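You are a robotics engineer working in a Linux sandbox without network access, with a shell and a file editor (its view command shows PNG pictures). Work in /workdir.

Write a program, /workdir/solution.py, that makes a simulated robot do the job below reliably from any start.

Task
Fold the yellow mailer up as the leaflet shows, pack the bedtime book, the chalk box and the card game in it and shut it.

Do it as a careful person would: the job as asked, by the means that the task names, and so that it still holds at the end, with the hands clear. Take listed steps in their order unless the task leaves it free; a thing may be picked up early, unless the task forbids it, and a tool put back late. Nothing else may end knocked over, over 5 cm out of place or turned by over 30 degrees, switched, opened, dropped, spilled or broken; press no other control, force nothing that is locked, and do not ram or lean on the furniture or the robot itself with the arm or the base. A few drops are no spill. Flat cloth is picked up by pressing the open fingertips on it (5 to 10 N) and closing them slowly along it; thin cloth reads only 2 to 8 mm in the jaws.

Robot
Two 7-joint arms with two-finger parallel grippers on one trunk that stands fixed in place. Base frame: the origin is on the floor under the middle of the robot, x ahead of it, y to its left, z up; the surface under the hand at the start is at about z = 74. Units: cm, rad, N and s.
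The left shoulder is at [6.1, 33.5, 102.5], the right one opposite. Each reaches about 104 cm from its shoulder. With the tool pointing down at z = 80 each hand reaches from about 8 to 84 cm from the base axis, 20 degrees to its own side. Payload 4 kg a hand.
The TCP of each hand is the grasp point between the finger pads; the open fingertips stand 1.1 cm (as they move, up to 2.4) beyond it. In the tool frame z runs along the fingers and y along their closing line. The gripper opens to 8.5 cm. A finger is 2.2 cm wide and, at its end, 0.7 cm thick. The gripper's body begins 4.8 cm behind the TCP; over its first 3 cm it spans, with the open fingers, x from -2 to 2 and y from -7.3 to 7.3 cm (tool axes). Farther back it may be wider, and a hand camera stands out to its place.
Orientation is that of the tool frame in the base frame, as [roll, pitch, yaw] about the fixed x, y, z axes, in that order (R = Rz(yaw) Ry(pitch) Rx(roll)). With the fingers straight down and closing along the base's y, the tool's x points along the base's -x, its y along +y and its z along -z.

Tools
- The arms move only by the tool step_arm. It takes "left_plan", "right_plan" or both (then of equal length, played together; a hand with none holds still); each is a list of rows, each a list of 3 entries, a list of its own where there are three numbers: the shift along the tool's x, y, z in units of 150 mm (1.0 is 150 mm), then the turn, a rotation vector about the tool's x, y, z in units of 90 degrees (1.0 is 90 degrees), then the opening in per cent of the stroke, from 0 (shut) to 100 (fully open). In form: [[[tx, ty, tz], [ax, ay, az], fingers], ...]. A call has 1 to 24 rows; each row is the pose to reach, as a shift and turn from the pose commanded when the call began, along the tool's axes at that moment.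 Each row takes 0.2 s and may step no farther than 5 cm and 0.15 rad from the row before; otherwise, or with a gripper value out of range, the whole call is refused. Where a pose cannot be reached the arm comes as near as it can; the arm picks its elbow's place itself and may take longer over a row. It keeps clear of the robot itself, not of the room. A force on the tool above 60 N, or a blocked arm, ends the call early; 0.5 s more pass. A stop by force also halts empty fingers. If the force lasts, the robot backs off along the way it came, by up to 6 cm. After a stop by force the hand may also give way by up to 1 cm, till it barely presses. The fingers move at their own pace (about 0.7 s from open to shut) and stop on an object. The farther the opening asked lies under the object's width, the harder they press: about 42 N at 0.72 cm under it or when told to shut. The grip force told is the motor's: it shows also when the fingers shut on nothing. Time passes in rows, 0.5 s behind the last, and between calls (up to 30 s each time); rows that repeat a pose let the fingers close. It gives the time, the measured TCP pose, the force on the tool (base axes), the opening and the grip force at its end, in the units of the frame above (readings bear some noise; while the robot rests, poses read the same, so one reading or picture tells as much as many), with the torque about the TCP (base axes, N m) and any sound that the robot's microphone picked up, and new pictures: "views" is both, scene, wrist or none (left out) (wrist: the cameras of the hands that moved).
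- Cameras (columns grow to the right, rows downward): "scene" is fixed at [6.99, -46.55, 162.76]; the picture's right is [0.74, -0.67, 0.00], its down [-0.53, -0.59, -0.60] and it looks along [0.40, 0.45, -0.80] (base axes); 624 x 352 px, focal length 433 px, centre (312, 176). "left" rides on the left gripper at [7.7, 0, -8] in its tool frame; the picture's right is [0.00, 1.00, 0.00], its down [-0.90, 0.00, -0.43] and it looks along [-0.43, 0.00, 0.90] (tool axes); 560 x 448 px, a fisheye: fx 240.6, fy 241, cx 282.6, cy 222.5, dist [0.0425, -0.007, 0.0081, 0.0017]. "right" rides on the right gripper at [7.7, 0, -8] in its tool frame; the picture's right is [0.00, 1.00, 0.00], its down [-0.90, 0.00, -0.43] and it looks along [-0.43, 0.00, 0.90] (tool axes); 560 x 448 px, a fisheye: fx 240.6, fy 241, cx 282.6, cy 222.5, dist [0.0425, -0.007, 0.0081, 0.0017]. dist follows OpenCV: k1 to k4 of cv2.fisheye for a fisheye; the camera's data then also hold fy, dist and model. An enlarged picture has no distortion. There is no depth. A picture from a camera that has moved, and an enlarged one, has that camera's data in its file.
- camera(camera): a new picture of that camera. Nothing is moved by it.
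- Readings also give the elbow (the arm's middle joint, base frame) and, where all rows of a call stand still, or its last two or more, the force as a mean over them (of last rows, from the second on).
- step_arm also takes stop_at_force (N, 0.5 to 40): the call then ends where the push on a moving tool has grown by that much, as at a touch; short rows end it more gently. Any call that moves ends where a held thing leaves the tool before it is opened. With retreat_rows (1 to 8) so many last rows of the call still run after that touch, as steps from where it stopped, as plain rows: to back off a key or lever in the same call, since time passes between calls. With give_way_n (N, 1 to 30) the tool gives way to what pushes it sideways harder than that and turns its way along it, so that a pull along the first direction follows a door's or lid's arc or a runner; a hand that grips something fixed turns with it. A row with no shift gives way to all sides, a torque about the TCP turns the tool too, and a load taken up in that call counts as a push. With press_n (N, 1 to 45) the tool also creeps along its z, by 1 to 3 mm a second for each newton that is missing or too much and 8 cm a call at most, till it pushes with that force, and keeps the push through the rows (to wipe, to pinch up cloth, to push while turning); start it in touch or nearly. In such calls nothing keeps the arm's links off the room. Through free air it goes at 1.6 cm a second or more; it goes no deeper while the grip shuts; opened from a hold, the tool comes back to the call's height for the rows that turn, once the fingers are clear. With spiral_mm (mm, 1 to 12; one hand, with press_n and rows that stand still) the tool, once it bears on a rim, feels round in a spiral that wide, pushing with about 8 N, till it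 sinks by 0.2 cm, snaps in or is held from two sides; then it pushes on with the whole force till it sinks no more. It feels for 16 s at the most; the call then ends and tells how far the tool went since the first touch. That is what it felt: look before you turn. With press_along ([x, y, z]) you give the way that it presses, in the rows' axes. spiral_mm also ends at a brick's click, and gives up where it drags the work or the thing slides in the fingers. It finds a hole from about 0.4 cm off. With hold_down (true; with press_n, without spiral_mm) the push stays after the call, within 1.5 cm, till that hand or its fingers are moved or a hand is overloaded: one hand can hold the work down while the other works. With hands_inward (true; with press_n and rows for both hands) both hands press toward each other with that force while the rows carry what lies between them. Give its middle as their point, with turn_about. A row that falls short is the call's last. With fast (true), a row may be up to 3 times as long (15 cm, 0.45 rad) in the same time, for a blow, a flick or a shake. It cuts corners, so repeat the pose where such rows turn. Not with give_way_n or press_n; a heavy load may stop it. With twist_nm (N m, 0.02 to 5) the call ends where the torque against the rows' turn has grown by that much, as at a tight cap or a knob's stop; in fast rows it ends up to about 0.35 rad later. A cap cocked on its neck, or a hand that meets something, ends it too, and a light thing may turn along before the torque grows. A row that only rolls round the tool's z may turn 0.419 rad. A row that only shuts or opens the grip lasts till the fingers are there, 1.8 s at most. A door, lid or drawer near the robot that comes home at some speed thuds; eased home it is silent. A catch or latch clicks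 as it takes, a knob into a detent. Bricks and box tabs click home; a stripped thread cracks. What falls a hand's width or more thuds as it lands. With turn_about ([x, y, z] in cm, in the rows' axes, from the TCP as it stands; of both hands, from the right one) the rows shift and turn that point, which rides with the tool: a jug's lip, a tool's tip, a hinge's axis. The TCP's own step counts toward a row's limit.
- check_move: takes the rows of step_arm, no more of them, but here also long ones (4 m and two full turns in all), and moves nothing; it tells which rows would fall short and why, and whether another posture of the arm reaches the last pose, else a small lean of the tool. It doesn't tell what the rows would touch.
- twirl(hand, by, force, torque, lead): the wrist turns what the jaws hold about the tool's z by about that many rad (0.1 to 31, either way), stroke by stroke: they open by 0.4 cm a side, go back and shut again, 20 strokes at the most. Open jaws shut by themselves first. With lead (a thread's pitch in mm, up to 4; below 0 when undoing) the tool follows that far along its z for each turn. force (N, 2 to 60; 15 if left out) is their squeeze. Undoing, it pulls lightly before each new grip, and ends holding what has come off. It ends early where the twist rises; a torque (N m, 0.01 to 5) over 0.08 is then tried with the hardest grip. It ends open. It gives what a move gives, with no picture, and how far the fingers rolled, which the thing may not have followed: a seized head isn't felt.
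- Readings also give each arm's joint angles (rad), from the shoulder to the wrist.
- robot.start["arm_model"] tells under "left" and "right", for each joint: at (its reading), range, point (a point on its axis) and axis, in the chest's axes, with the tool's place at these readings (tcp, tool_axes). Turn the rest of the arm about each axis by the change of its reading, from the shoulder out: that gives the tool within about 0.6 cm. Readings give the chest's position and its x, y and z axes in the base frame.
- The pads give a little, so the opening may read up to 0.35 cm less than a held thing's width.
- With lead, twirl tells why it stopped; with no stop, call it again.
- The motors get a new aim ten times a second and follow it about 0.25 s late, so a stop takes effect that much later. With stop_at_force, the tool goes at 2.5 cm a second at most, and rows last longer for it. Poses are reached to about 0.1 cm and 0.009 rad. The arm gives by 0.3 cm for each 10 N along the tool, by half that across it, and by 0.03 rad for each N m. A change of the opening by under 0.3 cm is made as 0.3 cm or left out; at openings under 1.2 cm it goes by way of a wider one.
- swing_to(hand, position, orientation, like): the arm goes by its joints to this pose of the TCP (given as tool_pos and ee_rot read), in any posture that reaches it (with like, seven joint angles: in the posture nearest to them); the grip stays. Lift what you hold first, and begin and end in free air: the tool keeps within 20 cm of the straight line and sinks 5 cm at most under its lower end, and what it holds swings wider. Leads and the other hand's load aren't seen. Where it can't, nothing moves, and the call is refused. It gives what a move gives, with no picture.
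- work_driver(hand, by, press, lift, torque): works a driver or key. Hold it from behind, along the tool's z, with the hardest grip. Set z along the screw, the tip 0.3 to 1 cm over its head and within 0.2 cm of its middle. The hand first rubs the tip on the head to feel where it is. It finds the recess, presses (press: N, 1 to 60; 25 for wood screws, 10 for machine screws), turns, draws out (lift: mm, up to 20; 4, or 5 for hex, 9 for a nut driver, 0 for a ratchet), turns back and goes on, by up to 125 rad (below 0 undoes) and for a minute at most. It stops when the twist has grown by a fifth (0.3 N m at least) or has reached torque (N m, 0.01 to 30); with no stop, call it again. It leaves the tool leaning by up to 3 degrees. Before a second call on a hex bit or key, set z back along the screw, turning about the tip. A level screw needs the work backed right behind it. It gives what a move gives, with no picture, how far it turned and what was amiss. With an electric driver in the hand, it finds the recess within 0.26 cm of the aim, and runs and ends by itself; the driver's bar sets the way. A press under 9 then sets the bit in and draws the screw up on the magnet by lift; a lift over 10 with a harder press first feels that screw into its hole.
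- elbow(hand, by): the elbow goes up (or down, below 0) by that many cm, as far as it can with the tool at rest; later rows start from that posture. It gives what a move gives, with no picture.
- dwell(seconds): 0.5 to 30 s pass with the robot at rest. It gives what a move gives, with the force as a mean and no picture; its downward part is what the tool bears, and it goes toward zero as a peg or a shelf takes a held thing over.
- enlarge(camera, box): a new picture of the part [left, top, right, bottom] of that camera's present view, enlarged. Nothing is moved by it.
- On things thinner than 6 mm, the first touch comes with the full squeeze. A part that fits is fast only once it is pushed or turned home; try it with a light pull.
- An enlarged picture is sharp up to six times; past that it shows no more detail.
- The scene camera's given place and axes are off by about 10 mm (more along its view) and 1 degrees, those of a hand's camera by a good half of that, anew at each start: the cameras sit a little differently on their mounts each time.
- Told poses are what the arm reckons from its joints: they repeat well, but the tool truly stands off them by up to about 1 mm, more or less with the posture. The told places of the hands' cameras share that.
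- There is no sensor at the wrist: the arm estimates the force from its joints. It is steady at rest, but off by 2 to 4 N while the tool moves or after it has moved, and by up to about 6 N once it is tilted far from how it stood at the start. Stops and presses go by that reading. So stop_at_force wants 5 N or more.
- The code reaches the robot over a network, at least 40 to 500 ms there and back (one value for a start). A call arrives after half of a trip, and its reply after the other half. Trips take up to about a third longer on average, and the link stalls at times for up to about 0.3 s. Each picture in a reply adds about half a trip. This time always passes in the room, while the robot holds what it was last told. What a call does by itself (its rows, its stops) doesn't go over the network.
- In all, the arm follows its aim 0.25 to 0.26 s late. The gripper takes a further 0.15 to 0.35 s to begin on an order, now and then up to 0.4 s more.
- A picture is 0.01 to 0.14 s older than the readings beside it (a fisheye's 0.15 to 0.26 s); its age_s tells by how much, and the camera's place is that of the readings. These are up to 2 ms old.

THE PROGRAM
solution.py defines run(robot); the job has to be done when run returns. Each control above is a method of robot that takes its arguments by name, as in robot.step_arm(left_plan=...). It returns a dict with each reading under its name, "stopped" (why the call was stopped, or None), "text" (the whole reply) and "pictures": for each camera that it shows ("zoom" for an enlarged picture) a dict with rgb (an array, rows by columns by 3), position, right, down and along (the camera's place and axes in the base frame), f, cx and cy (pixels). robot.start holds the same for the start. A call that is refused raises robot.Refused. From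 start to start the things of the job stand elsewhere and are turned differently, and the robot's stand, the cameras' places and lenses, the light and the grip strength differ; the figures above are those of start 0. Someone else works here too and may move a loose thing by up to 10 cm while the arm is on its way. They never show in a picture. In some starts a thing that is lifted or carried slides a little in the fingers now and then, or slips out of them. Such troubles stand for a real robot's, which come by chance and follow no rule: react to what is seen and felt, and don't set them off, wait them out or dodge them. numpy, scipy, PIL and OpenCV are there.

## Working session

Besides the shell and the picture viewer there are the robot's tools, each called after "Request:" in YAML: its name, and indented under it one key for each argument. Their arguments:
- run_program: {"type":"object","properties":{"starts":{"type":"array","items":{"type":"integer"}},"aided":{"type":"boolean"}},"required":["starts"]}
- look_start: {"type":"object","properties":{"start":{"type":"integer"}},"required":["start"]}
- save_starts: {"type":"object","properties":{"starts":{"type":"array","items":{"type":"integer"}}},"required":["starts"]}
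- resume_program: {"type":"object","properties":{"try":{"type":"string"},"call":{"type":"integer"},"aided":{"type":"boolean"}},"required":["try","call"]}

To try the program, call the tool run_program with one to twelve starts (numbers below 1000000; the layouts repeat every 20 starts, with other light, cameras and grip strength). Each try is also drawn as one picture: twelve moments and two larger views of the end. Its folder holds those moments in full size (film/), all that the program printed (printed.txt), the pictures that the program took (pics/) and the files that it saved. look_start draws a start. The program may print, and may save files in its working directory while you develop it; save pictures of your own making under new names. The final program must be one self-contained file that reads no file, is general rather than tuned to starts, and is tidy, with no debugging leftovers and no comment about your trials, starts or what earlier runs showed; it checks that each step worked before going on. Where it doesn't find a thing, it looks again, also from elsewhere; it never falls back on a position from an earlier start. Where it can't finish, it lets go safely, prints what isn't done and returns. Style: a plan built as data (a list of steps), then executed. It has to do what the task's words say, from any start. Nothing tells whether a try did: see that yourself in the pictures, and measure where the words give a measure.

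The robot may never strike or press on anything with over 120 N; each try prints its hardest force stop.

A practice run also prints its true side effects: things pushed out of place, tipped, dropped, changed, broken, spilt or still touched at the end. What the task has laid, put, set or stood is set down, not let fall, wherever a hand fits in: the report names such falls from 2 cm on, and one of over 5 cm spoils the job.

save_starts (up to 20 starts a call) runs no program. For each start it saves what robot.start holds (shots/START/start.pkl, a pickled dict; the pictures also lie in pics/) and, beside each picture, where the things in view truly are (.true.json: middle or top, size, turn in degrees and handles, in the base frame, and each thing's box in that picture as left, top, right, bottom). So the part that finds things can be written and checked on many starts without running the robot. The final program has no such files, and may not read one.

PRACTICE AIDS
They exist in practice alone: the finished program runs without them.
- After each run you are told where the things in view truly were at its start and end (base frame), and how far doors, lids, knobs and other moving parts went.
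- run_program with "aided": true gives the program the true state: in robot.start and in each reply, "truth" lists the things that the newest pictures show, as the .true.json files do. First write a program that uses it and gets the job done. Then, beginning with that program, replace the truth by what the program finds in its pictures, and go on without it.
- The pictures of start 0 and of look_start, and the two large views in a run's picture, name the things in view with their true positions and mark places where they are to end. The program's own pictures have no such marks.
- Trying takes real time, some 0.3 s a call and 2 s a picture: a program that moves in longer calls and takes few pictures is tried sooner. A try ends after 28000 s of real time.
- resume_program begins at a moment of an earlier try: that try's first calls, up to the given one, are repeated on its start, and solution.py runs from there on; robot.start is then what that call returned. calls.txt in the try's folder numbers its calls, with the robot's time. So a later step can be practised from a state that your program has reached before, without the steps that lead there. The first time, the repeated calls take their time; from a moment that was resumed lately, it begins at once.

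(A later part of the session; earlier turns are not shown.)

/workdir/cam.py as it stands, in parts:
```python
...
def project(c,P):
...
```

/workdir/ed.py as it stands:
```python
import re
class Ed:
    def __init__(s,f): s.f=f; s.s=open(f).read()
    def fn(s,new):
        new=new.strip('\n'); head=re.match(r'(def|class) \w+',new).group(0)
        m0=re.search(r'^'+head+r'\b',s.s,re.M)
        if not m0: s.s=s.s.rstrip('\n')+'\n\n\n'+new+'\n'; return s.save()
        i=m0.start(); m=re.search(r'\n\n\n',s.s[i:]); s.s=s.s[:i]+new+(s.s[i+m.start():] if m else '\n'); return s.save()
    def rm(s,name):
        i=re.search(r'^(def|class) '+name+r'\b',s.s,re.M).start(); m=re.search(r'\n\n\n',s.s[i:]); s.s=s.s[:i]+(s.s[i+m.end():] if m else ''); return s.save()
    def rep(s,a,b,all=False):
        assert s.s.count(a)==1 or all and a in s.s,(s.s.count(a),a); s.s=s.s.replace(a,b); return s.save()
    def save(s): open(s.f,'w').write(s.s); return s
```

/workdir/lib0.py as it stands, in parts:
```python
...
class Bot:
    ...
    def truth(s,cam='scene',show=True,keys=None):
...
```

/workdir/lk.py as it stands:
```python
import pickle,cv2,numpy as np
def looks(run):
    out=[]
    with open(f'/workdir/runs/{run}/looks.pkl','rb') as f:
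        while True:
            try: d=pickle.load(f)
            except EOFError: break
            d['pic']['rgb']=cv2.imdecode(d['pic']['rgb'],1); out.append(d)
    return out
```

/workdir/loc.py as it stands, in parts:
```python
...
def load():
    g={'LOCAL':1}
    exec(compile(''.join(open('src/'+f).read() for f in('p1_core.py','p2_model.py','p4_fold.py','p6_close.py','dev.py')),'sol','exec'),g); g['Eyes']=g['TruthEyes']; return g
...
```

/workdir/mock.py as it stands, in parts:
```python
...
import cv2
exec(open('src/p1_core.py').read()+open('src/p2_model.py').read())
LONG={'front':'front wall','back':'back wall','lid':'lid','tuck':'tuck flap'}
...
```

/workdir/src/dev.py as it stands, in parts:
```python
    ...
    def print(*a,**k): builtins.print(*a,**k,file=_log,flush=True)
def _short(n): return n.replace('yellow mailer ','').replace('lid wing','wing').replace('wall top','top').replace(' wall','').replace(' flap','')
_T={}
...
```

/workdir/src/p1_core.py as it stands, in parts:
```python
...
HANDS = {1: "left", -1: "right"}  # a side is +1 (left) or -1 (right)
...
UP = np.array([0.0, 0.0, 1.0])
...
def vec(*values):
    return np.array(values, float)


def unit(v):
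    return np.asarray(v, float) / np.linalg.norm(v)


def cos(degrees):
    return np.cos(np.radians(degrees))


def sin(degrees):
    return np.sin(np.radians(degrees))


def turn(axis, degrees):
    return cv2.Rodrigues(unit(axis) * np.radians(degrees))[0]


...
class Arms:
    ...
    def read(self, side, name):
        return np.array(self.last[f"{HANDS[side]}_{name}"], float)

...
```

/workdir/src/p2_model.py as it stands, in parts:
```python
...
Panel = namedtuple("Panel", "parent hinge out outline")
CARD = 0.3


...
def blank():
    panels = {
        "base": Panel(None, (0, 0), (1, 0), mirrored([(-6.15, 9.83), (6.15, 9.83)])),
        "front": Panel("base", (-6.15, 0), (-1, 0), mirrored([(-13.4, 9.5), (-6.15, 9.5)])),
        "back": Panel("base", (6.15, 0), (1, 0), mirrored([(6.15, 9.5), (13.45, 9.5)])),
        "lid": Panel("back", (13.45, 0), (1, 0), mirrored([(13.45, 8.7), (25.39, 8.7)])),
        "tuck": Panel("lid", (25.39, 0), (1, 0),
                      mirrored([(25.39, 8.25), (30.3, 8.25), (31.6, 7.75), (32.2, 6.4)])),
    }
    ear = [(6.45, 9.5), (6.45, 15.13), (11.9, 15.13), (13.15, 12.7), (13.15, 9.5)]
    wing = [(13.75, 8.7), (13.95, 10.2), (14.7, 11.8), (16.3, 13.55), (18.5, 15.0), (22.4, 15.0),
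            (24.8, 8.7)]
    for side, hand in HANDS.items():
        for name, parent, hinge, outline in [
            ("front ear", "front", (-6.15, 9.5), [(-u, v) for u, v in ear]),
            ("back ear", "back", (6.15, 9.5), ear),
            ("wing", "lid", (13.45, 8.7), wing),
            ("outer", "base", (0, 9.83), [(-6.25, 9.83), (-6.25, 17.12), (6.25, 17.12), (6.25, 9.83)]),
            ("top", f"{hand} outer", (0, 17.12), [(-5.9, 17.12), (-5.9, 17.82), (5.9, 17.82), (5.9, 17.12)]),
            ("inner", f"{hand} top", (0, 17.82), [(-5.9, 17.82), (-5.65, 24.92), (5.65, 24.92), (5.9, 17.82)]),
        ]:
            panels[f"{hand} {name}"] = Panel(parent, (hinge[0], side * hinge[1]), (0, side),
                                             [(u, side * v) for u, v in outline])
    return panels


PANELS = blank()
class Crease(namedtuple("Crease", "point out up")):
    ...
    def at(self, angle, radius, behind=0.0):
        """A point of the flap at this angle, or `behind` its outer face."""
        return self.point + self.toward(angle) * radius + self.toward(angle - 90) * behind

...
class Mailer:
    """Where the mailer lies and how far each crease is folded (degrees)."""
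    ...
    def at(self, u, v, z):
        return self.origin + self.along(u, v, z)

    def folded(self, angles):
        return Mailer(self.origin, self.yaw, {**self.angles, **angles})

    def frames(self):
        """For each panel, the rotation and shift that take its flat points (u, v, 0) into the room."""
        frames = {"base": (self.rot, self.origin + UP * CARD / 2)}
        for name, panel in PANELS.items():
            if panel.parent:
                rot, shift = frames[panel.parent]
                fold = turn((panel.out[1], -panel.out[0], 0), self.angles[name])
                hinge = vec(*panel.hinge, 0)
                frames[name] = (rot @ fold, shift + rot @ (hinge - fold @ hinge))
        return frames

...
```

View /workdir/pics/m.png

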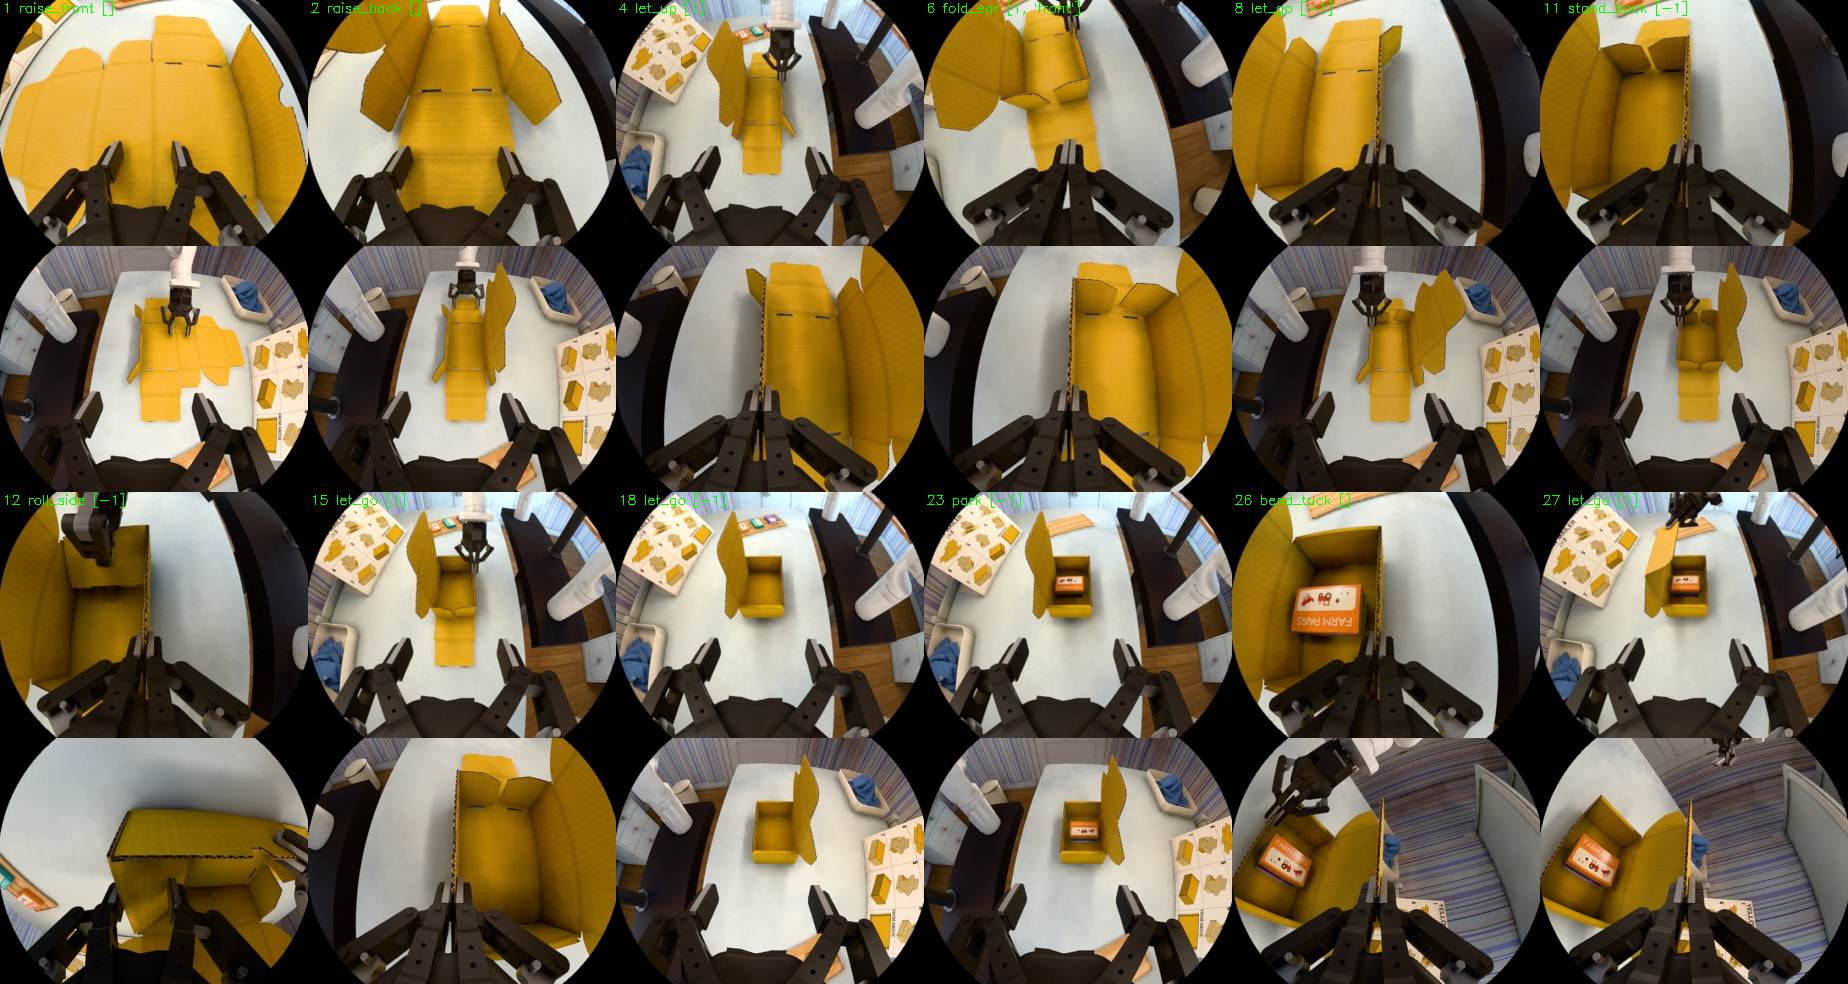

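View /workdir/pics/m2.png

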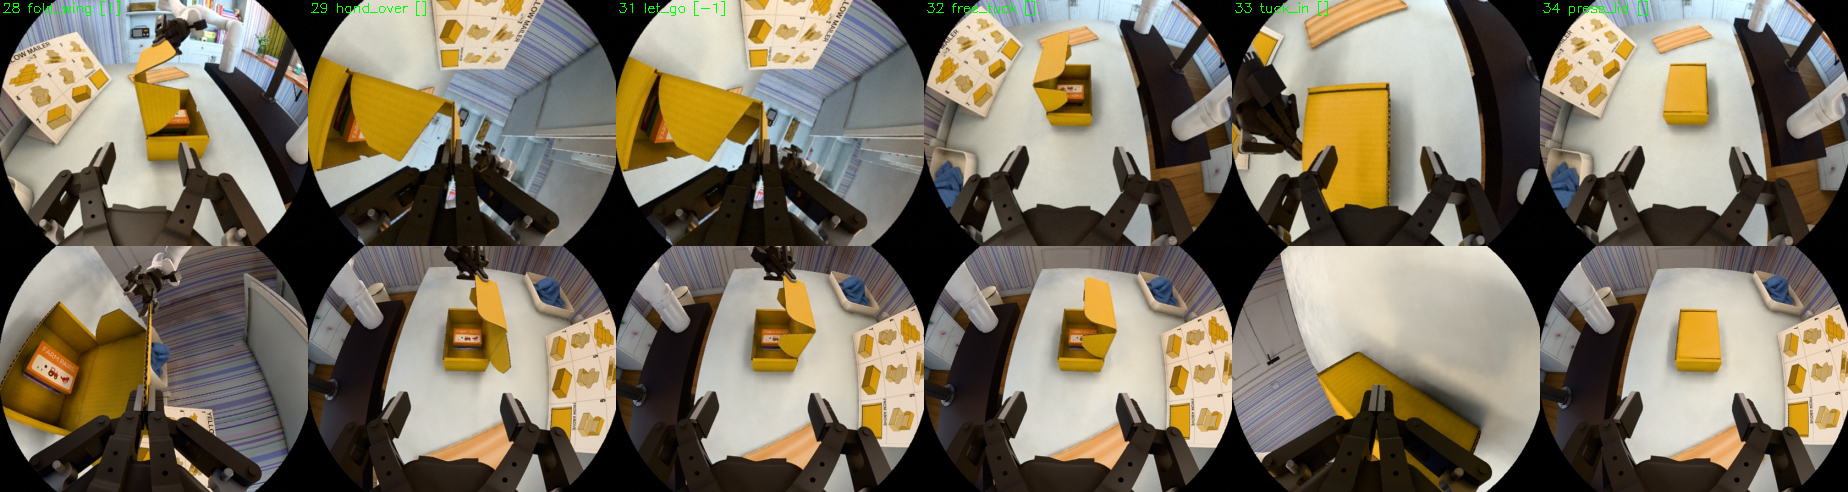

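```bash
cd /workdir && cat > c1.py <<'E'
from lk import *; from tr import truth; from cam import project
def col(p,P,r=2):
    q=project(p,P); x,y=np.round(q).astype(int)
    if not(5<x<555 and 5<y<280) or np.hypot(x-282,y-222)>265: return None
    return np.median(p['rgb'][y-r:y+r+1,x-r:x+r+1].reshape(-1,3),0)
def f(c,w):
    if c is None: return '      -         '
    d=c/w*w.mean(); return '%.2f/%.2f s%.2f '%((c[1]-c[2])/(c[0]-c[2]+.01),(d[1]-d[2])/(d[0]-d[2]+.01),1-d.min()/d.max())
for s in range(0,20):
    st=pickle.load(open(f'shots/{s}/start.pkl','rb')); t=truth(s); m=np.array(t['yellow mailer']['centre'])
    for c in('left','right')[s%2:][:1]:
        p=st['pictures'][c]; im=p['rgb'].astype(float); mx=im.max(2); k=(mx>0.6*np.percentile(mx,95))&(mx-im.min(2)<0.3*mx); w=np.median(im[k],0)
        tr=t.get('gift tray'); 
        if tr: a=np.radians(tr['yaw']); tp=np.array(tr['centre'])+5.9*np.array([np.cos(a),np.sin(a),0])
        print(s,c[0],w,col(p,m),'card',f(col(p,m),w),'floor',f(col(p,np.array([-10,-60,0.])),w),'tray',f(col(p,tp,0),w) if tr else '')
E
python3 c1.py
```

```text
0 l [182. 187. 183.] [215. 165.  35.] card 0.72/0.70 s0.84  floor -0.14/0.48 s0.03  tray -0.10/-0.04 s0.37 
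1 r [191. 194. 197.] [235. 174.  54.] card 0.66/0.65 s0.78  floor 0.31/0.33 s0.21  tray 0.50/0.49 s0.52 
2 l [206. 207. 201.] [245. 185.  66.] card 0.66/0.66 s0.72  floor 0.49/0.47 s0.45  tray 1.18/1.18 s0.12 
3 r [199. 200. 196.] [246. 182.  55.] card 0.66/0.66 s0.77  floor 0.31/0.49 s0.09  tray 0.55/0.54 s0.47 
4 l [228. 222. 206.] [250. 188.  84.] card 0.63/0.64 s0.63  floor 0.51/0.50 s0.47  tray -0.19/-0.04 s0.59 
5 r [213. 217. 214.] [255. 190.  57.] card 0.67/0.65 s0.78  floor 0.49/0.47 s0.51  tray 
6 l [215. 207. 196.] [255. 188.  47.] card 0.68/0.71 s0.80  floor 0.47/0.47 s0.44  tray 2.30/-1.80 s0.10 
7 r [204. 222. 228.] [251. 199.  84.] card 0.69/0.61 s0.70  floor 0.54/0.46 s0.51  tray 0.57/0.49 s0.50 
8 l [226. 218. 209.] [252. 190.  86.] card 0.63/0.65 s0.63  floor 0.49/0.50 s0.47  tray -0.14/-0.06 s0.60 
9 r [194. 212. 217.] [231. 187.  64.] card 0.74/0.66 s0.75  floor 0.51/0.43 s0.45  tray 
10 l [181. 181. 180.] [214. 161.  56.] card 0.66/0.66 s0.74  floor 0.48/0.47 s0.49  tray 
11 r [225. 225. 214.] [255. 198.  60.] card 0.71/0.70 s0.75  floor       -          tray 0.59/0.56 s0.41 
12 l [255. 254. 232.] [255. 216.  61.] card 0.80/0.80 s0.74  floor       -          tray       -         
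13 r [184. 186. 186.] [229. 171.  51.] card 0.67/0.66 s0.78  floor 0.35/0.34 s0.35  tray 0.54/0.53 s0.51 
14 l [209. 200. 185.] [239. 173.  58.] card 0.64/0.66 s0.73  floor 0.68/0.71 s0.80  tray 200.00/0.58 s0.11 
15 r [193. 200. 201.] [243. 185.  40.] card 0.71/0.68 s0.84  floor 0.40/0.54 s0.07  tray 0.55/0.51 s0.49 
16 l [202. 206. 204.] [228. 179.  86.] card 0.65/0.63 s0.63  floor 0.51/0.48 s0.47  tray 0.54/0.51 s0.47 
17 r [201. 195. 186.] [234. 167.  40.] card 0.65/0.68 s0.82  floor       -          tray 0.53/0.54 s0.49 
18 l [241. 236. 222.] [254. 210.  71.] card 0.76/0.78 s0.70  floor       -          tray 
19 r [206. 210. 204.] [243. 182.  62.] card 0.66/0.64 s0.74  floor       -          tray 0.54/0.49 s0.43 
```

```bash
cd /workdir && cat > src/p3_eyes.py <<'E'


# ---------------------------------------------------------------- seeing

def sample(image, pixels):
    """The image's values at these pixels (any shape, ending in 2); 0 outside it."""
    grid = pixels.reshape(-1, pixels.shape[-2], 2).astype(np.float32)
    return cv2.remap(image, grid, None, cv2.INTER_LINEAR).reshape(pixels.shape[:-1] + image.shape[2:])


class View:
    """A hand camera's picture. `mount` corrects the camera's told place: a shift, then a turn."""

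    def __init__(self, picture, mount):
        self.picture, self.mount = picture, mount
        self.told = np.column_stack([picture[axis] for axis in ("right", "down", "along")])
        rgb = cv2.GaussianBlur(np.asarray(picture["rgb"], np.float32), (0, 0), 0.7)
        light = rgb.max(2)
        grey = (light - rgb.min(2) < 0.3 * light) & (light > 30)
        white = np.median(rgb[grey & (light >= np.percentile(light[grey], 60))], 0)
        self.rgb = rgb / white
        light = self.rgb.max(2)
        self.chroma = self.rgb[..., :2].min(2) - self.rgb[..., 2]
        yellowness = self.chroma / (light + 0.05)
        vivid = yellowness[(yellowness > 0.33) & (light > 0.5)]
        yellow = (yellowness > 0.72 * (np.median(vivid) if vivid.size else 0.5)) & (light > 0.12)
        self.yellow = np.float32(np.where(yellow, 1, np.where(light > 0.4, -1, 0)))  # dark: a hand may hide it

    def pose(self):
        return self.picture["position"] + self.told @ self.mount[:3], self.told @ cv2.Rodrigues(self.mount[3:])[0]

    def pixels(self, points):
        lens, (origin, axes) = self.picture, self.pose()
        seen = (points - origin) @ axes
        radius = np.hypot(seen[..., 0], seen[..., 1]) + 1e-9
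        angle = np.minimum(np.arctan2(radius, seen[..., 2]), 1.7)
        bent = angle * np.polyval([*lens["dist"][::-1], 1], angle ** 2)
        return seen[..., :2] * (bent / radius)[..., None] * (lens["f"], lens["fy"]) + (lens["cx"] - 0.5, lens["cy"] - 0.5)


class Outline:
    """Points along the edges of all panels, and how they lie in a view."""

    def __init__(self):
        panel, flat, outward = [], [], []
        for index, corners in enumerate(np.array([(*p, 0) for p in panel.outline]) for panel in PANELS.values()):
            following = np.roll(corners, -1, 0)
            sense = np.sign(np.cross(corners, following)[:, 2].sum())
            for a, b in zip(corners, following):
                count = int(np.ceil(np.linalg.norm(b - a) / 0.6))
                flat += [a + (b - a) * (k + 0.5) / count for k in range(count)]
                outward += [sense * np.cross(unit(b - a), UP)] * count
                panel += [index] * count
        self.panel, self.flat, self.outward = np.array(panel), np.array(flat), np.array(outward)
        self.splits = np.flatnonzero(np.diff(self.panel)) + 1

    def points(self, frames, view, beyond=0.0):
        """The points in the room, on that face of the card which the view shows."""
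        rot, shift = (np.array(part)[self.panel] for part in zip(*frames.values()))
        points = np.einsum("nij,nj->ni", rot, self.flat + beyond * self.outward) + shift
        facing = np.sign(((view.pose()[0] - points) * rot[:, :, 2]).sum(1))
        return points + rot[:, :, 2] * (facing * CARD / 2)[:, None]

    def silhouette(self, pixels, view):
        mask = np.zeros(view.yellow.shape, np.uint8)
        for polygon in np.split(np.int32(pixels * 16), self.splits):
            cv2.fillPoly(mask, [polygon], 1, shift=4)
        return mask

    def overlap(self, box, views):
        """Yellow less other colours under the mailer's silhouette, in square cm."""
        frames, total = box.frames(), 0.0
        for view in views:
            mask = self.silhouette(view.pixels(self.points(frames, view)), view)
            total += cv2.mean(view.yellow, mask)[0] * cv2.countNonZero(mask) * view.weight
        return total

    def match(self, box, view, reach):
        """For the points on the silhouette: which they are, their normals, and the nearest yellow rim."""
        frames = box.frames()
        pixels = view.pixels(self.points(frames, view))
        ahead = np.vstack([np.roll(p, -1, 0) - np.roll(p, 1, 0) for p in np.split(pixels, self.splits)])
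        normals = ahead[:, ::-1] * (1, -1) / (np.linalg.norm(ahead, axis=1)[:, None] + 1e-9)
        normals *= np.sign((normals * (view.pixels(self.points(frames, view, 0.1)) - pixels)).sum(1))[:, None]
        covered = np.float32(self.silhouette(pixels, view))
        steps = np.arange(-reach, reach + 0.1, 0.5)

        def along(image, offsets):
            return sample(image, pixels[:, None] + np.reshape(offsets, (-1, 1)) * normals[:, None])

        free = along(covered, (2, 3.5, 5)).max(1) < 0.3
        drop = along(view.chroma, steps - 1) - along(view.chroma, steps + 1)
        rim = (along(view.yellow, steps - 2) > 0.5) & (along(view.yellow, steps + 2.5) < 0.5)
        best = np.argmax(drop * rim * (1 - 0.4 * abs(steps) / reach), 1)
        near = np.maximum(drop - 0.6 * drop[np.arange(len(best)), best][:, None], 0) * (abs(steps - steps[best][:, None]) < 1.6)
        offset = (near * steps).sum(1) / (near.sum(1) + 1e-9)
        found = free & ((drop * rim).max(1) > 0.06)
        shown = free & (abs(along(view.yellow, (-3, 3))).min(1) > 0.5)
        return found, normals[found], (pixels + offset[:, None] * normals)[found], shown
E
cat > v.py <<'E'
import time,sys
from lk import *
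exec(''.join(open('src/'+f).read() for f in('p1_core.py','p2_model.py','p3_eyes.py')))
np.set_printoptions(precision=2,suppress=True,linewidth=200)
def _short(n): return n.replace('yellow mailer ','').replace('lid wing','wing').replace('wall top','top').replace(' wall','').replace(' flap','')
def tbox(T,flat=False):
    m=T['yellow mailer']; b=Mailer((*m['centre'][:2],74.0),(m['yaw']+180)%180-90,{_short(k):x['now'] for k,x in T.items() if 'now' in x and k.startswith('yellow')})
    if flat:
        P={_short(k):np.array(x['centre'][:2]) for k,x in T.items() if 'now' in x}; d=0
        for k in P:
            if k.startswith('left') and 'right'+k[4:] in P: e=P[k]-P['right'+k[4:]]; d=d+e*np.linalg.norm(e)
        if np.ndim(d): b.yaw=np.degrees(np.arctan2(-d[0],d[1]))
    return b
def draw(view,box,O,scale=1,match=True):
    im=cv2.resize(view.picture['rgb'],None,fx=scale,fy=scale); px=view.pixels(O.points(box.frames(),view))
    for p in np.split(np.int32(((px+.5)*scale-.5)*16),O.splits): cv2.polylines(im,[p],True,(0,0,255),1,cv2.LINE_AA,4)
    return im
E
cat > c2.py <<'E'
from v import *
O=Outline()
def fit(box,views,mounts,reaches=(14,6,3,2.5),fl=None):
    for reach in reaches:
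        M=[O.match(box,v,reach) for v in views]
        def res(p):
            b=Mailer((*p[:2],74),p[2]); fr=b.frames()
            for i,m in enumerate(mounts): m[:]=p[3+6*i:9+6*i]*([1]*3+[.02]*3)
            if fl is not None:
                for v in views:
                    i=int(v.mount is mounts[1]); v.picture['f']=240.6*(1+p[15+3*i]/100); v.picture['fy']=241*(1+p[15+3*i]/100); v.picture['cx']=282.6+p[16+3*i]; v.picture['cy']=222.5+p[17+3*i]
            return np.concatenate([((v.pixels(O.points(fr,v)[m[0]])-m[2])*m[1]).sum(1) for v,m in zip(views,M)]+[p[3:15]*2])
        p0=np.r_[box.origin[:2],box.yaw,np.concatenate([m/([1]*3+[.02]*3) for m in mounts]),fl if fl is not None else []]
        r=least_squares(res,p0,loss='soft_l1',f_scale=reach/5); res(r.x); box=Mailer((*r.x[:2],74),r.x[2])
        if fl is not None: fl[:]=r.x[15:]
    return box,r
if __name__=='__main__':
  acc=[]
  for run in('032_start4','032_start7','032_start12','032_start17','033_start3','033_start11','037_start16'):
    L=[d for d in looks(run) if d['cam']!='scene'][:8]; tb=tbox(L[7]['truth'],True)
    for idx,fl in(([0,1,4,5],None),(range(8),None),(range(8),np.zeros(6))):
        mo=[np.zeros(6),np.zeros(6)]; V=[View(dict(L[i]['pic']),mo[L[i]['cam']=='right']) for i in idx]
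        t=time.time(); b,r=fit(tb,V,mo,fl=fl)
        print(run,len(V),b.origin[:2]-tb.origin[:2],'%.2f rms %.2f'%(b.yaw-tb.yaw,np.sqrt(np.mean(r.fun**2))),r.x[3:],'%.1fs'%(time.time()-t))
    u,v=np.meshgrid(np.arange(-15,34,.04),np.arange(-27,27.001,.04)); P=b.origin+np.dstack([u,v,0*u+.3])@b.rot.T
    for w in V:
        px=w.pixels(P); k=(sample(w.rgb.max(2),px)>.35)/np.linalg.norm(P-w.pose()[0],axis=2)**4; acc=[a+x for a,x in zip(acc or (0,0),(sample(w.rgb,px)*k[...,None],k))]
  im=acc[0]/acc[1][...,None]; im=(im+im[::-1])[675:]/2; np.save('pics/mean.npy',im); im=np.uint8(np.clip(im*215,0,255)).copy()
  for p in PANELS.values(): cv2.polylines(im,[np.int32((np.array(p.outline)+(15,0))/.04)],True,(0,0,255),1)
  cv2.imwrite('pics/m.png',im[...,::-1])
E
python3 c2.py
```

```text
032_start4 4 [-0.04  0.02] 0.07 rms 0.56 [ 0.05 -0.51  0.55  0.16  0.59 -0.1   0.56 -0.09  0.58  0.34  0.07  0.35] 0.4s
032_start4 8 [ 0.02 -0.02] -0.02 rms 0.60 [ 0.05 -0.41  0.54  0.25  0.53 -0.04  0.67  0.06  0.55  0.37 -0.05  0.31] 0.6s
032_start4 8 [ 0.02 -0.01] -0.06 rms 0.60 [-0.03 -0.4   0.5   0.19  0.24 -0.02  0.76  0.05  0.83  0.22  0.04  0.35  0.09 -1.76  0.29 -0.57  0.96  0.71] 0.8s
032_start7 4 [-0.13 -0.09] 0.09 rms 0.43 [ 0.05 -0.17 -0.25 -0.08 -0.19 -0.14  0.35 -0.36 -0.51 -0.22 -0.1  -0.17] 0.3s
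032_start7 8 [-0.11 -0.03] 0.05 rms 0.52 [-0.    0.01 -0.29  0.05 -0.14 -0.11  0.42 -0.34 -0.49 -0.2  -0.13 -0.14] 0.6s
032_start7 8 [-0.11 -0.02] 0.03 rms 0.51 [-0.02  0.05 -0.42 -0.18 -0.21 -0.11  0.57 -0.33 -0.24 -0.31  0.1  -0.1   0.24 -0.43  1.31 -0.53  1.94  0.64] 0.8s
032_start12 4 [-0.    0.14] -0.31 rms 0.53 [ 0.3   0.34  1.11  0.2  -0.13 -0.14  0.32 -0.31 -0.85 -0.16 -0.16  0.37] 0.3s
032_start12 8 [-0.04  0.03] -0.03 rms 0.58 [ 0.26  0.31  1.1   0.26 -0.05 -0.39  0.17  0.01 -0.78 -0.03 -0.04  0.06] 0.6s
032_start12 8 [-0.04  0.02] -0.04 rms 0.57 [ 0.17  0.28  1.33  0.07 -0.45 -0.43  0.19  0.02 -0.75 -0.12 -0.    0.08 -0.58 -2.45  0.76 -0.07  0.33  0.47] 0.8s
032_start17 4 [0.03 0.05] -0.16 rms 0.58 [ 0.3   0.41  1.05 -0.02 -0.54 -0.22  0.33  0.41 -0.9   0.12 -0.8  -0.44] 0.4s
032_start17 8 [0.02 0.04] 0.10 rms 0.66 [ 0.29  0.4   1.03 -0.02 -0.46 -0.43  0.2   0.62 -0.7   0.29 -0.56 -0.63] 0.6s
032_start17 8 [0.02 0.03] 0.14 rms 0.65 [ 0.28  0.42  1.01 -0.05 -0.5  -0.46  0.27  0.67 -0.88  0.2  -0.05 -0.6   0.05 -0.3   0.28  0.37  2.82  0.73] 0.9s
033_start3 4 [-0.05  0.08] -0.29 rms 0.50 [ 0.87 -0.28 -1.11 -0.42 -0.19  0.17  0.93 -0.26 -0.36 -0.21  0.22 -0.13] 0.4s
033_start3 8 [-0.05 -0.02] -0.09 rms 0.59 [ 0.91 -0.13 -1.05 -0.21 -0.2  -0.02  0.88  0.06 -0.32 -0.05  0.26 -0.38] 0.5s
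033_start3 8 [-0.05 -0.02] -0.08 rms 0.59 [ 0.89 -0.15 -0.7  -0.33 -0.1  -0.03  0.97  0.   -0.11 -0.04  0.27 -0.38 -0.77  0.36  0.42 -0.44  0.49 -0.32] 0.8s
033_start11 4 [0.09 0.11] -0.61 rms 0.51 [-0.51 -0.1   0.45  0.49 -0.33  1.01  0.55 -0.94 -0.07  0.22  0.    0.4 ] 0.4s
033_start11 8 [ 0.01 -0.1 ] -0.13 rms 0.59 [-0.53 -0.05  0.52  0.69 -0.36  0.6   0.36 -0.66 -0.09  0.22  0.08 -0.09] 0.5s
033_start11 8 [ 0.01 -0.08] -0.14 rms 0.58 [-0.59  0.06  0.33  0.29 -0.7   0.56  0.43 -0.71  0.13  0.36 -0.04 -0.11  0.36 -1.99  2.43 -0.47 -0.22 -0.91] 0.9s
037_start16 4 [-0.13  0.02] 0.01 rms 0.53 [ 0.34  0.45 -1.17 -0.02 -0.19  0.32 -0.25  0.44  0.07  0.05  0.35  0.11] 0.3s
037_start16 8 [-0.03  0.04] 0.04 rms 0.52 [ 0.33  0.55 -1.15 -0.01 -0.19  0.28 -0.21  0.51  0.12  0.03  0.36  0.09] 0.6s
037_start16 8 [-0.01  0.03] 0.07 rms 0.53 [ 0.19  0.69 -0.72 -0.37 -0.4   0.22 -0.24  0.58 -0.06 -0.02  0.91  0.12 -0.98 -1.75  2.43  0.49  2.38  0.48] 0.8s
```

View /workdir/pics/m.png

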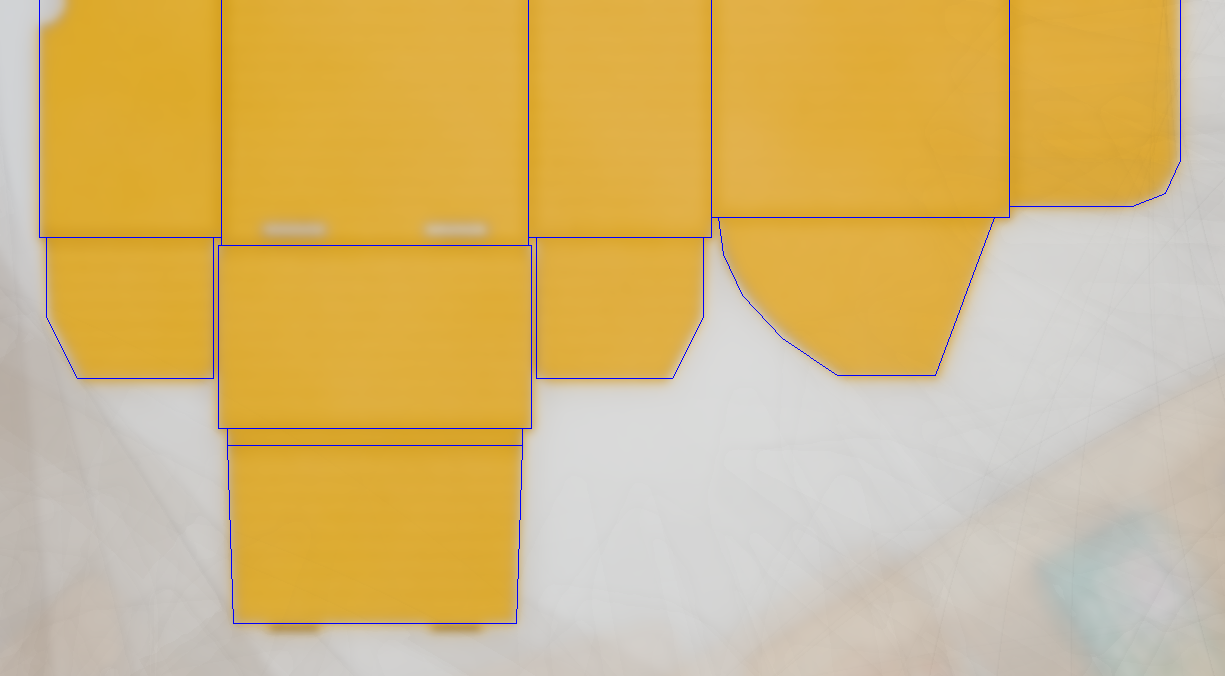

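```bash
cd /workdir && python3 - <<'E'
from ed import Ed
e=Ed('src/p2_model.py')
e.rep('(-13.4, 9.5)','(-13.45, 9.5)').rep('(32.2, 6.4)','(32.15, 6.4)').rep('(22.4, 15.0)','(22.5, 15.05)').rep('(18.5, 15.0)','(18.5, 15.05)').rep('(24.8, 8.7)','(24.9, 8.7)').rep('(-5.65, 24.92), (5.65, 24.92)','(-5.75, 24.95), (5.75, 24.95)')
e=Ed('src/p3_eyes.py')
i=e.s.index('class Outline')
e.s=e.s[:i]+'''def edge_points():
    """Points along the edges of all panels: each one's panel, flat place and outward direction."""
    points = []
    for index, panel in enumerate(PANELS.values()):
        corners = np.array([(u, v, 0) for u, v in panel.outline])
        following = np.roll(corners, -1, 0)
        sense = np.sign(np.cross(corners, following)[:, 2].sum())
        for a, b in zip(corners, following):
            count = int(np.ceil(np.linalg.norm(b - a) / 0.6))
            points += [(index, a + (b - a) * (k + 0.5) / count, sense * np.cross(unit(b - a), UP)) for k in range(count)]
    return map(np.array, zip(*points))


EDGE_PANEL, EDGE_FLAT, EDGE_OUTWARD = edge_points()
EDGE_SPLITS = np.flatnonzero(np.diff(EDGE_PANEL)) + 1


def edge_pixels(frames, view, beyond=0.0):
    """Where a view shows the edge points, on that face of the card which is turned to it."""
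    rot, shift = (np.array(part)[EDGE_PANEL] for part in zip(*frames.values()))
    points = np.einsum("nij,nj->ni", rot, EDGE_FLAT + beyond * EDGE_OUTWARD) + shift
    facing = np.sign(((view.pose()[0] - points) * rot[:, :, 2]).sum(1))
    return view.pixels(points + rot[:, :, 2] * (facing * CARD / 2)[:, None])


def silhouette(pixels, view):
    mask = np.zeros(view.yellow.shape, np.uint8)
    for polygon in np.split(np.int32(pixels * 16), EDGE_SPLITS):
        cv2.fillPoly(mask, [polygon], 1, shift=4)
    return mask


def overlap(box, views):
    """The yellow under the mailer's silhouette, less the other colours there, in square cm."""
    frames, total = box.frames(), 0.0
    for view in views:
        mask = silhouette(edge_pixels(frames, view), view)
        pixel_size = (view.picture["position"][2] - TABLE) / view.picture["f"]
        total += cv2.mean(view.yellow, mask)[0] * cv2.countNonZero(mask) * pixel_size ** 2
    return total


Rim = namedtuple("Rim", "shown found normals pixels")


def find_rim(box, view, reach):
    """For the edge points on the silhouette, the place within `reach` pixels where the yellow ends."""
    frames = box.frames()
    pixels = edge_pixels(frames, view)
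    ahead = np.vstack([np.roll(p, -1, 0) - np.roll(p, 1, 0) for p in np.split(pixels, EDGE_SPLITS)])
    normals = ahead[:, ::-1] * (1, -1) / (np.linalg.norm(ahead, axis=1)[:, None] + 1e-9)
    normals *= np.sign((normals * (edge_pixels(frames, view, 0.1) - pixels)).sum(1))[:, None]
    steps = np.arange(-reach, reach + 0.1, 0.5)

    def across(image, offsets):
        return sample(image, pixels[:, None] + np.reshape(offsets, (-1, 1)) * normals[:, None])

    free = across(np.float32(silhouette(pixels, view)), (2, 3.5, 5)).max(1) < 0.3
    drop = across(view.chroma, steps - 1) - across(view.chroma, steps + 1)
    ends = (across(view.yellow, steps - 2) > 0.5) & (across(view.yellow, steps + 2.5) < 0.5)
    best = np.argmax(drop * ends * (1 - 0.4 * abs(steps) / reach), 1)[:, None]
    peak = np.maximum(drop - 0.6 * np.take_along_axis(drop, best, 1), 0) * (abs(steps - steps[best]) < 1.6)
    offsets = (peak * steps).sum(1) / (peak.sum(1) + 1e-9)
    found = free & ((drop * ends).max(1) > 0.06)
    shown = free & (abs(across(view.yellow, (-3, 3))).min(1) > 0.5)
    return Rim(shown, found, normals[found], (pixels + offsets[:, None] * normals)[found])


def rim_errors(box, views, rims):
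    frames = box.frames()
    return np.concatenate([((edge_pixels(frames, view)[rim.found] - rim.pixels) * rim.normals).sum(1)
                           for view, rim in zip(views, rims)])


def agreement(box, views):
    """The share of the silhouette in sight along which the yellow ends within two pixels."""
    rims = [find_rim(box, view, 2) for view in views]
    return sum((rim.found & rim.shown).sum() for rim in rims) / (sum(rim.shown.sum() for rim in rims) + 10)


def climb(score, steps, rounds):
    """Look for the changes that give the highest score, one at a time, in ever smaller steps."""
    change = np.zeros(len(steps))
    best = score(change)
    for scale in rounds:
        for step in np.vstack([np.diag(steps), -np.diag(steps)]) * scale:
            while (tried := score(change + step)) > best:
                change, best = change + step, tried
    return best, change


def place_roughly(guess, views):
    """Slide and turn a guess onto the yellow. Returns its score as well."""
    score, change = climb(lambda change: overlap(guess.changed(change), views), vec(1, 1, 4), (3, 2, 1, 1, 0.5, 0.25))
    return score, guess.changed(change)


def fold_roughly(guess, views, creases):
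    def score(change):
        return overlap(guess.changed(change, creases), views) - 0.15 * abs(change[3:]).sum()

    return guess.changed(climb(score, vec(0.5, 0.5, 2, *[8] * len(creases)), (2, 1, 0.5, 0.5, 0.25))[1], creases)


def fit_rim(guess, views, creases=(), mounts=()):
    """Fit the mailer's place, these creases and these camera mounts to the rim of the yellow."""
    count = 3 + len(creases)
    spread = np.array([30, 30, 90] + [6] * len(creases) + [0.5, 0.5, 0.5, 0.01, 0.01, 0.01] * len(mounts))
    change = np.zeros(len(spread))

    def changed(change):
        for mount, value in zip(mounts, (change * spread)[count:].reshape(-1, 6)):
            mount[:] = value
        return guess.changed(change * spread, creases)

    for reach in (14, 7, 4, 2.5) if mounts else (7, 4, 2.5):
        rims = [find_rim(changed(change), view, reach) for view in views]
        change = least_squares(lambda change: np.r_[rim_errors(changed(change), views, rims), change], change,
                               loss="cauchy", f_scale=reach / 4, x_scale="jac", max_nfev=8).x
    return changed(change)
'''
e.save()
Ed('src/p2_model.py').rep('''    def frames(self):''','''    def changed(self, change, creases=()):
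        """Shifted in x and y, turned, and folded further at these creases, by the values in `change`."""
        angles = {name: self.angles[name] + by for name, by in zip(creases, change[3:])}
        return Mailer(self.origin + vec(*change[:2], 0), self.yaw + change[2], {**self.angles, **angles})

    def frames(self):''').rep('CARD = 0.3','CARD = 0.3\nTABLE = 74.0')
E
cat > c3.py <<'E'
from v import *
import ast
def expect(name,x,A):
    h=HANDS.get(x[0]) if x else None
    return {'raise_front':{'front':91,'left front ear':-34,'right front ear':-34},'raise_back':{'back':88,'left back ear':-15,'right back ear':-15},
     'fold_ear':{f'{h} {x[-1] if x else 0} ear':87},'stand_back':{'back':88,'right wing':-10},'lock_side':{f'{h} outer':89.7,f'{h} top':85,f'{h} inner':95,f'{h} front ear':90,f'{h} back ear':90,'front':90,'back':89.3},
     'bend_tuck':{'tuck':68,'lid':-4},'fold_wing':{f'{h} wing':95},'press_lid':{'lid':91,'tuck':88}}.get(name,{})
def seq(run):
    L=looks(run); byn={d['n']:d for d in L}; P=[(d,byn[d['n']+1]) for d in L if d['cam']=='left']
    names=[]; cur=None
    for l in open(f'runs/{run}/log.txt'):
        if l.startswith('STEP'): n,x=l[5:].split(' ',1); cur=(n,ast.literal_eval(x) if 'array' not in x else [])
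        if l.startswith('LOOK'): names.append(cur)
    return list(zip(names,P))
if __name__=='__main__':
  for run in sys.argv[1:]:
    S=seq(run); mo=[np.zeros(6),np.zeros(6)]; mk=lambda p:[View(d['pic'],m) for d,m in zip(p,mo)]
    V=sum([mk(p) for _,p in S[:3]],[]); box=fit_rim(tbox(S[2][1][1]['truth']),V,(),mo); locked=set(); tiles=[]
    for st,p in S[5:]:
        if st[0] in('roll_side','tuck_in','overtray','hold_front'): continue
        t=time.time(); V=mk(p); ex=expect(*st,box.angles); tb=tbox(p[1]['truth'])
        if st[0]=='lock_side': locked|=set(ex)
        if st[0] in('sq','slide'): box=Mailer(tb.origin+(1.5,-1.5,0),tb.yaw+4,box.angles)
        G=[box.folded({k:box.angles[k]+s*(v-box.angles[k]) for k,v in ex.items()}) for s in((1,.66,.33,0) if ex else (1,))]
        sc=[place_roughly(g,V) for g in G]; g=sc[int(np.argmax([s[0]-2*i for i,s in enumerate(sc)]))][1]
        free=[k for k in PANELS if k!='base' and k not in locked and (g.angles[k]!=0 or k in('lid','tuck','left wing','right wing') and g.angles['back'])]
        box=fit_rim(fold_roughly(g,V,free),V,free); fresh={_short(k) for d in p for k in d['fresh']}
        print('%-10s %-12s'%(st[0],st[1]),(box.origin-tb.origin)[:2],'%.1f q%.2f %.1fs'%(box.yaw-tb.yaw,agreement(box,V),time.time()-t),' '.join('%s %d/%d'%(''.join(w[0] for w in k.split()),box.angles[k],tb.angles[k]) for k in free if k in fresh and abs(box.angles[k]-tb.angles[k])>2.5))
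        tiles.append(np.vstack([draw(v,box) for v in V]))
    pickle.dump(tiles,open('pics/tiles.pkl','wb'))
E
python3 - <<'E'
from ed import Ed
Ed('v.py').rep('def draw(view,box,O,','def draw(view,box,').rep('view.pixels(O.points(box.frames(),view))','edge_pixels(box.frames(),view)').rep('O.splits','EDGE_SPLITS')
E
python3 c3.py 033_start3
```

```text
Traceback (most recent call last):
  File "/workdir/c3.py", line 27, in <module>
    box=fit_rim(fold_roughly(g,V,free),V,free); fresh={_short(k) for d in p for k in d['fresh']}
                                                       ^^^^^^
NameError: name '_short' is not defined
```

```bash
cd /workdir && sed -i 's/_short/short/g' v.py c3.py && python3 c3.py 033_start3
```

```text
sq         []           [-0.08 -0.06] 0.1 q0.98 0.2s 
sq         []           [-0.06 -0.03] 0.1 q0.98 0.2s 
raise_front []           [-0.16 -0.18] -0.0 q0.94 0.5s 
raise_back []           [-0.13 -0.05] 0.1 q0.86 0.6s lbe -21/-15
let_up     [1]          [-0.01  0.  ] 0.2 q0.91 0.5s l 2/0 rfe -14/-33
fold_ear   [1, 'back']  [-0.02  0.  ] 0.2 q0.82 0.7s rfe -17/-33
fold_ear   [1, 'front'] [-0.04 -0.12] 0.2 q0.85 0.6s lfe 99/89 rfe -14/-33
let_go     [-1]         [ 0.14 -0.06] -0.4 q0.89 0.5s l 3/0 lfe 99/89 lw 2/0
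fold_ear   [-1, 'back'] [0.15 0.13] -0.6 q0.88 0.7s lfe 96/89 rbe 81/86
fold_ear   [-1, 'front'] [0.12 0.11] -0.6 q0.89 0.5s lfe 106/89 rfe 81/89 rbe 81/86 rw -3/0
stand_back [-1]         [0.06 0.01] -0.4 q0.91 0.7s l 4/1 lfe 106/89 lbe 81/84 lw 3/0 rfe 81/89
lock_side  [-1]         [0.05 0.03] 0.1 q0.89 0.5s lfe 106/89 lbe 78/84
let_go     [1]          [-0.06 -0.14] -0.0 q0.92 0.4s l -1/1 lfe 106/89 lbe 78/84 rw -24/-10
lock_side  [1]          [-0.1  -0.13] -0.0 q0.90 0.5s 
let_go     [-1]         [-0.16 -0.04] -0.0 q0.96 0.3s 
pack       [0]          [-0.15  0.01] -0.1 q0.94 0.3s rw -13/-10
pack       [1]          [-0.14  0.  ] -0.1 q0.93 0.3s rw -13/-10
pack       [2]          [-0.15  0.02] -0.1 q0.94 0.3s rw -13/-10
park       [-1]         [-0.15 -0.04] -0.0 q0.97 0.3s 
slide      []           [ 0.1  -0.05] -0.3 q0.90 0.4s 
bend_tuck  []           [ 0.03 -0.11] -0.3 q0.75 0.5s t 64/69 rw -15/-10
let_go     [1]          [-0.09 -0.14] -0.5 q0.82 0.4s t 72/69
fold_wing  [1]          [ 0.06 -0.23] 0.4 q0.68 0.5s 
hand_over  []           [-0.08  0.01] -1.1 q0.86 0.4s t 75/71 lw 88/94 rw -13/-10
fold_wing  [-1]         [-0.07 -0.07] -0.3 q0.78 0.5s t 124/72 lw 88/94 rw 98/94
let_go     [-1]         [-0.08  0.01] -0.2 q0.86 0.4s t 133/72 lw 88/94 rw 103/94
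free_tuck  []           [-0.16 -0.05] -0.2 q0.94 0.4s t 106/74 lw 79/94
press_lid  []           [-0.23 -0.08] -0.4 q0.98 0.5s lw 80/94
```

```bash
cd /workdir && cat > c4.py <<'E'
from c3 import *
def cuts(v):
    g=np.log(v.rgb[...,:2].mean(2)+.05); return cv2.GaussianBlur(np.minimum(cv2.morphologyEx(g,cv2.MORPH_BLACKHAT,np.ones((5,5))),.25),(0,0),.8)
T=[]
for run in('033_start3','037_start7'):
    S=seq(run); mo=[np.zeros(6),np.zeros(6)]; mk=lambda p:[View(d['pic'],m) for d,m in zip(p,mo)]
    V=sum([mk(p) for _,p in S[:3]],[]); fit_rim(tbox(S[2][1][1]['truth']),V,(),mo)
    for st,p in S[5:]:
        for cam in {"('stand_back', [-1])":[1],"('free_tuck', [])":[0,1],"('fold_wing', [1])":[0],"('fold_ear', [1, 'front'])":[0]}.get(str(st),[]):
            v=mk(p)[cam]; b=tbox(p[1]['truth']); c=np.int32(v.pixels(b.at(1,8-16*cam,8))); x0,y0=max(0,c[0]-80),max(0,c[1]-80)
            f=lambda im:cv2.resize(im[y0:y0+160,x0:x0+160],None,fx=2.5,fy=2.5,interpolation=cv2.INTER_CUBIC)
            T.append(np.vstack([f(v.picture['rgb']),f(np.uint8(np.dstack([cuts(v)*1000]*3)))]))
cv2.imwrite('pics/m.png',np.hstack(T[:5])[...,::-1])
E
python3 c4.py
```

```text
(no output)
```

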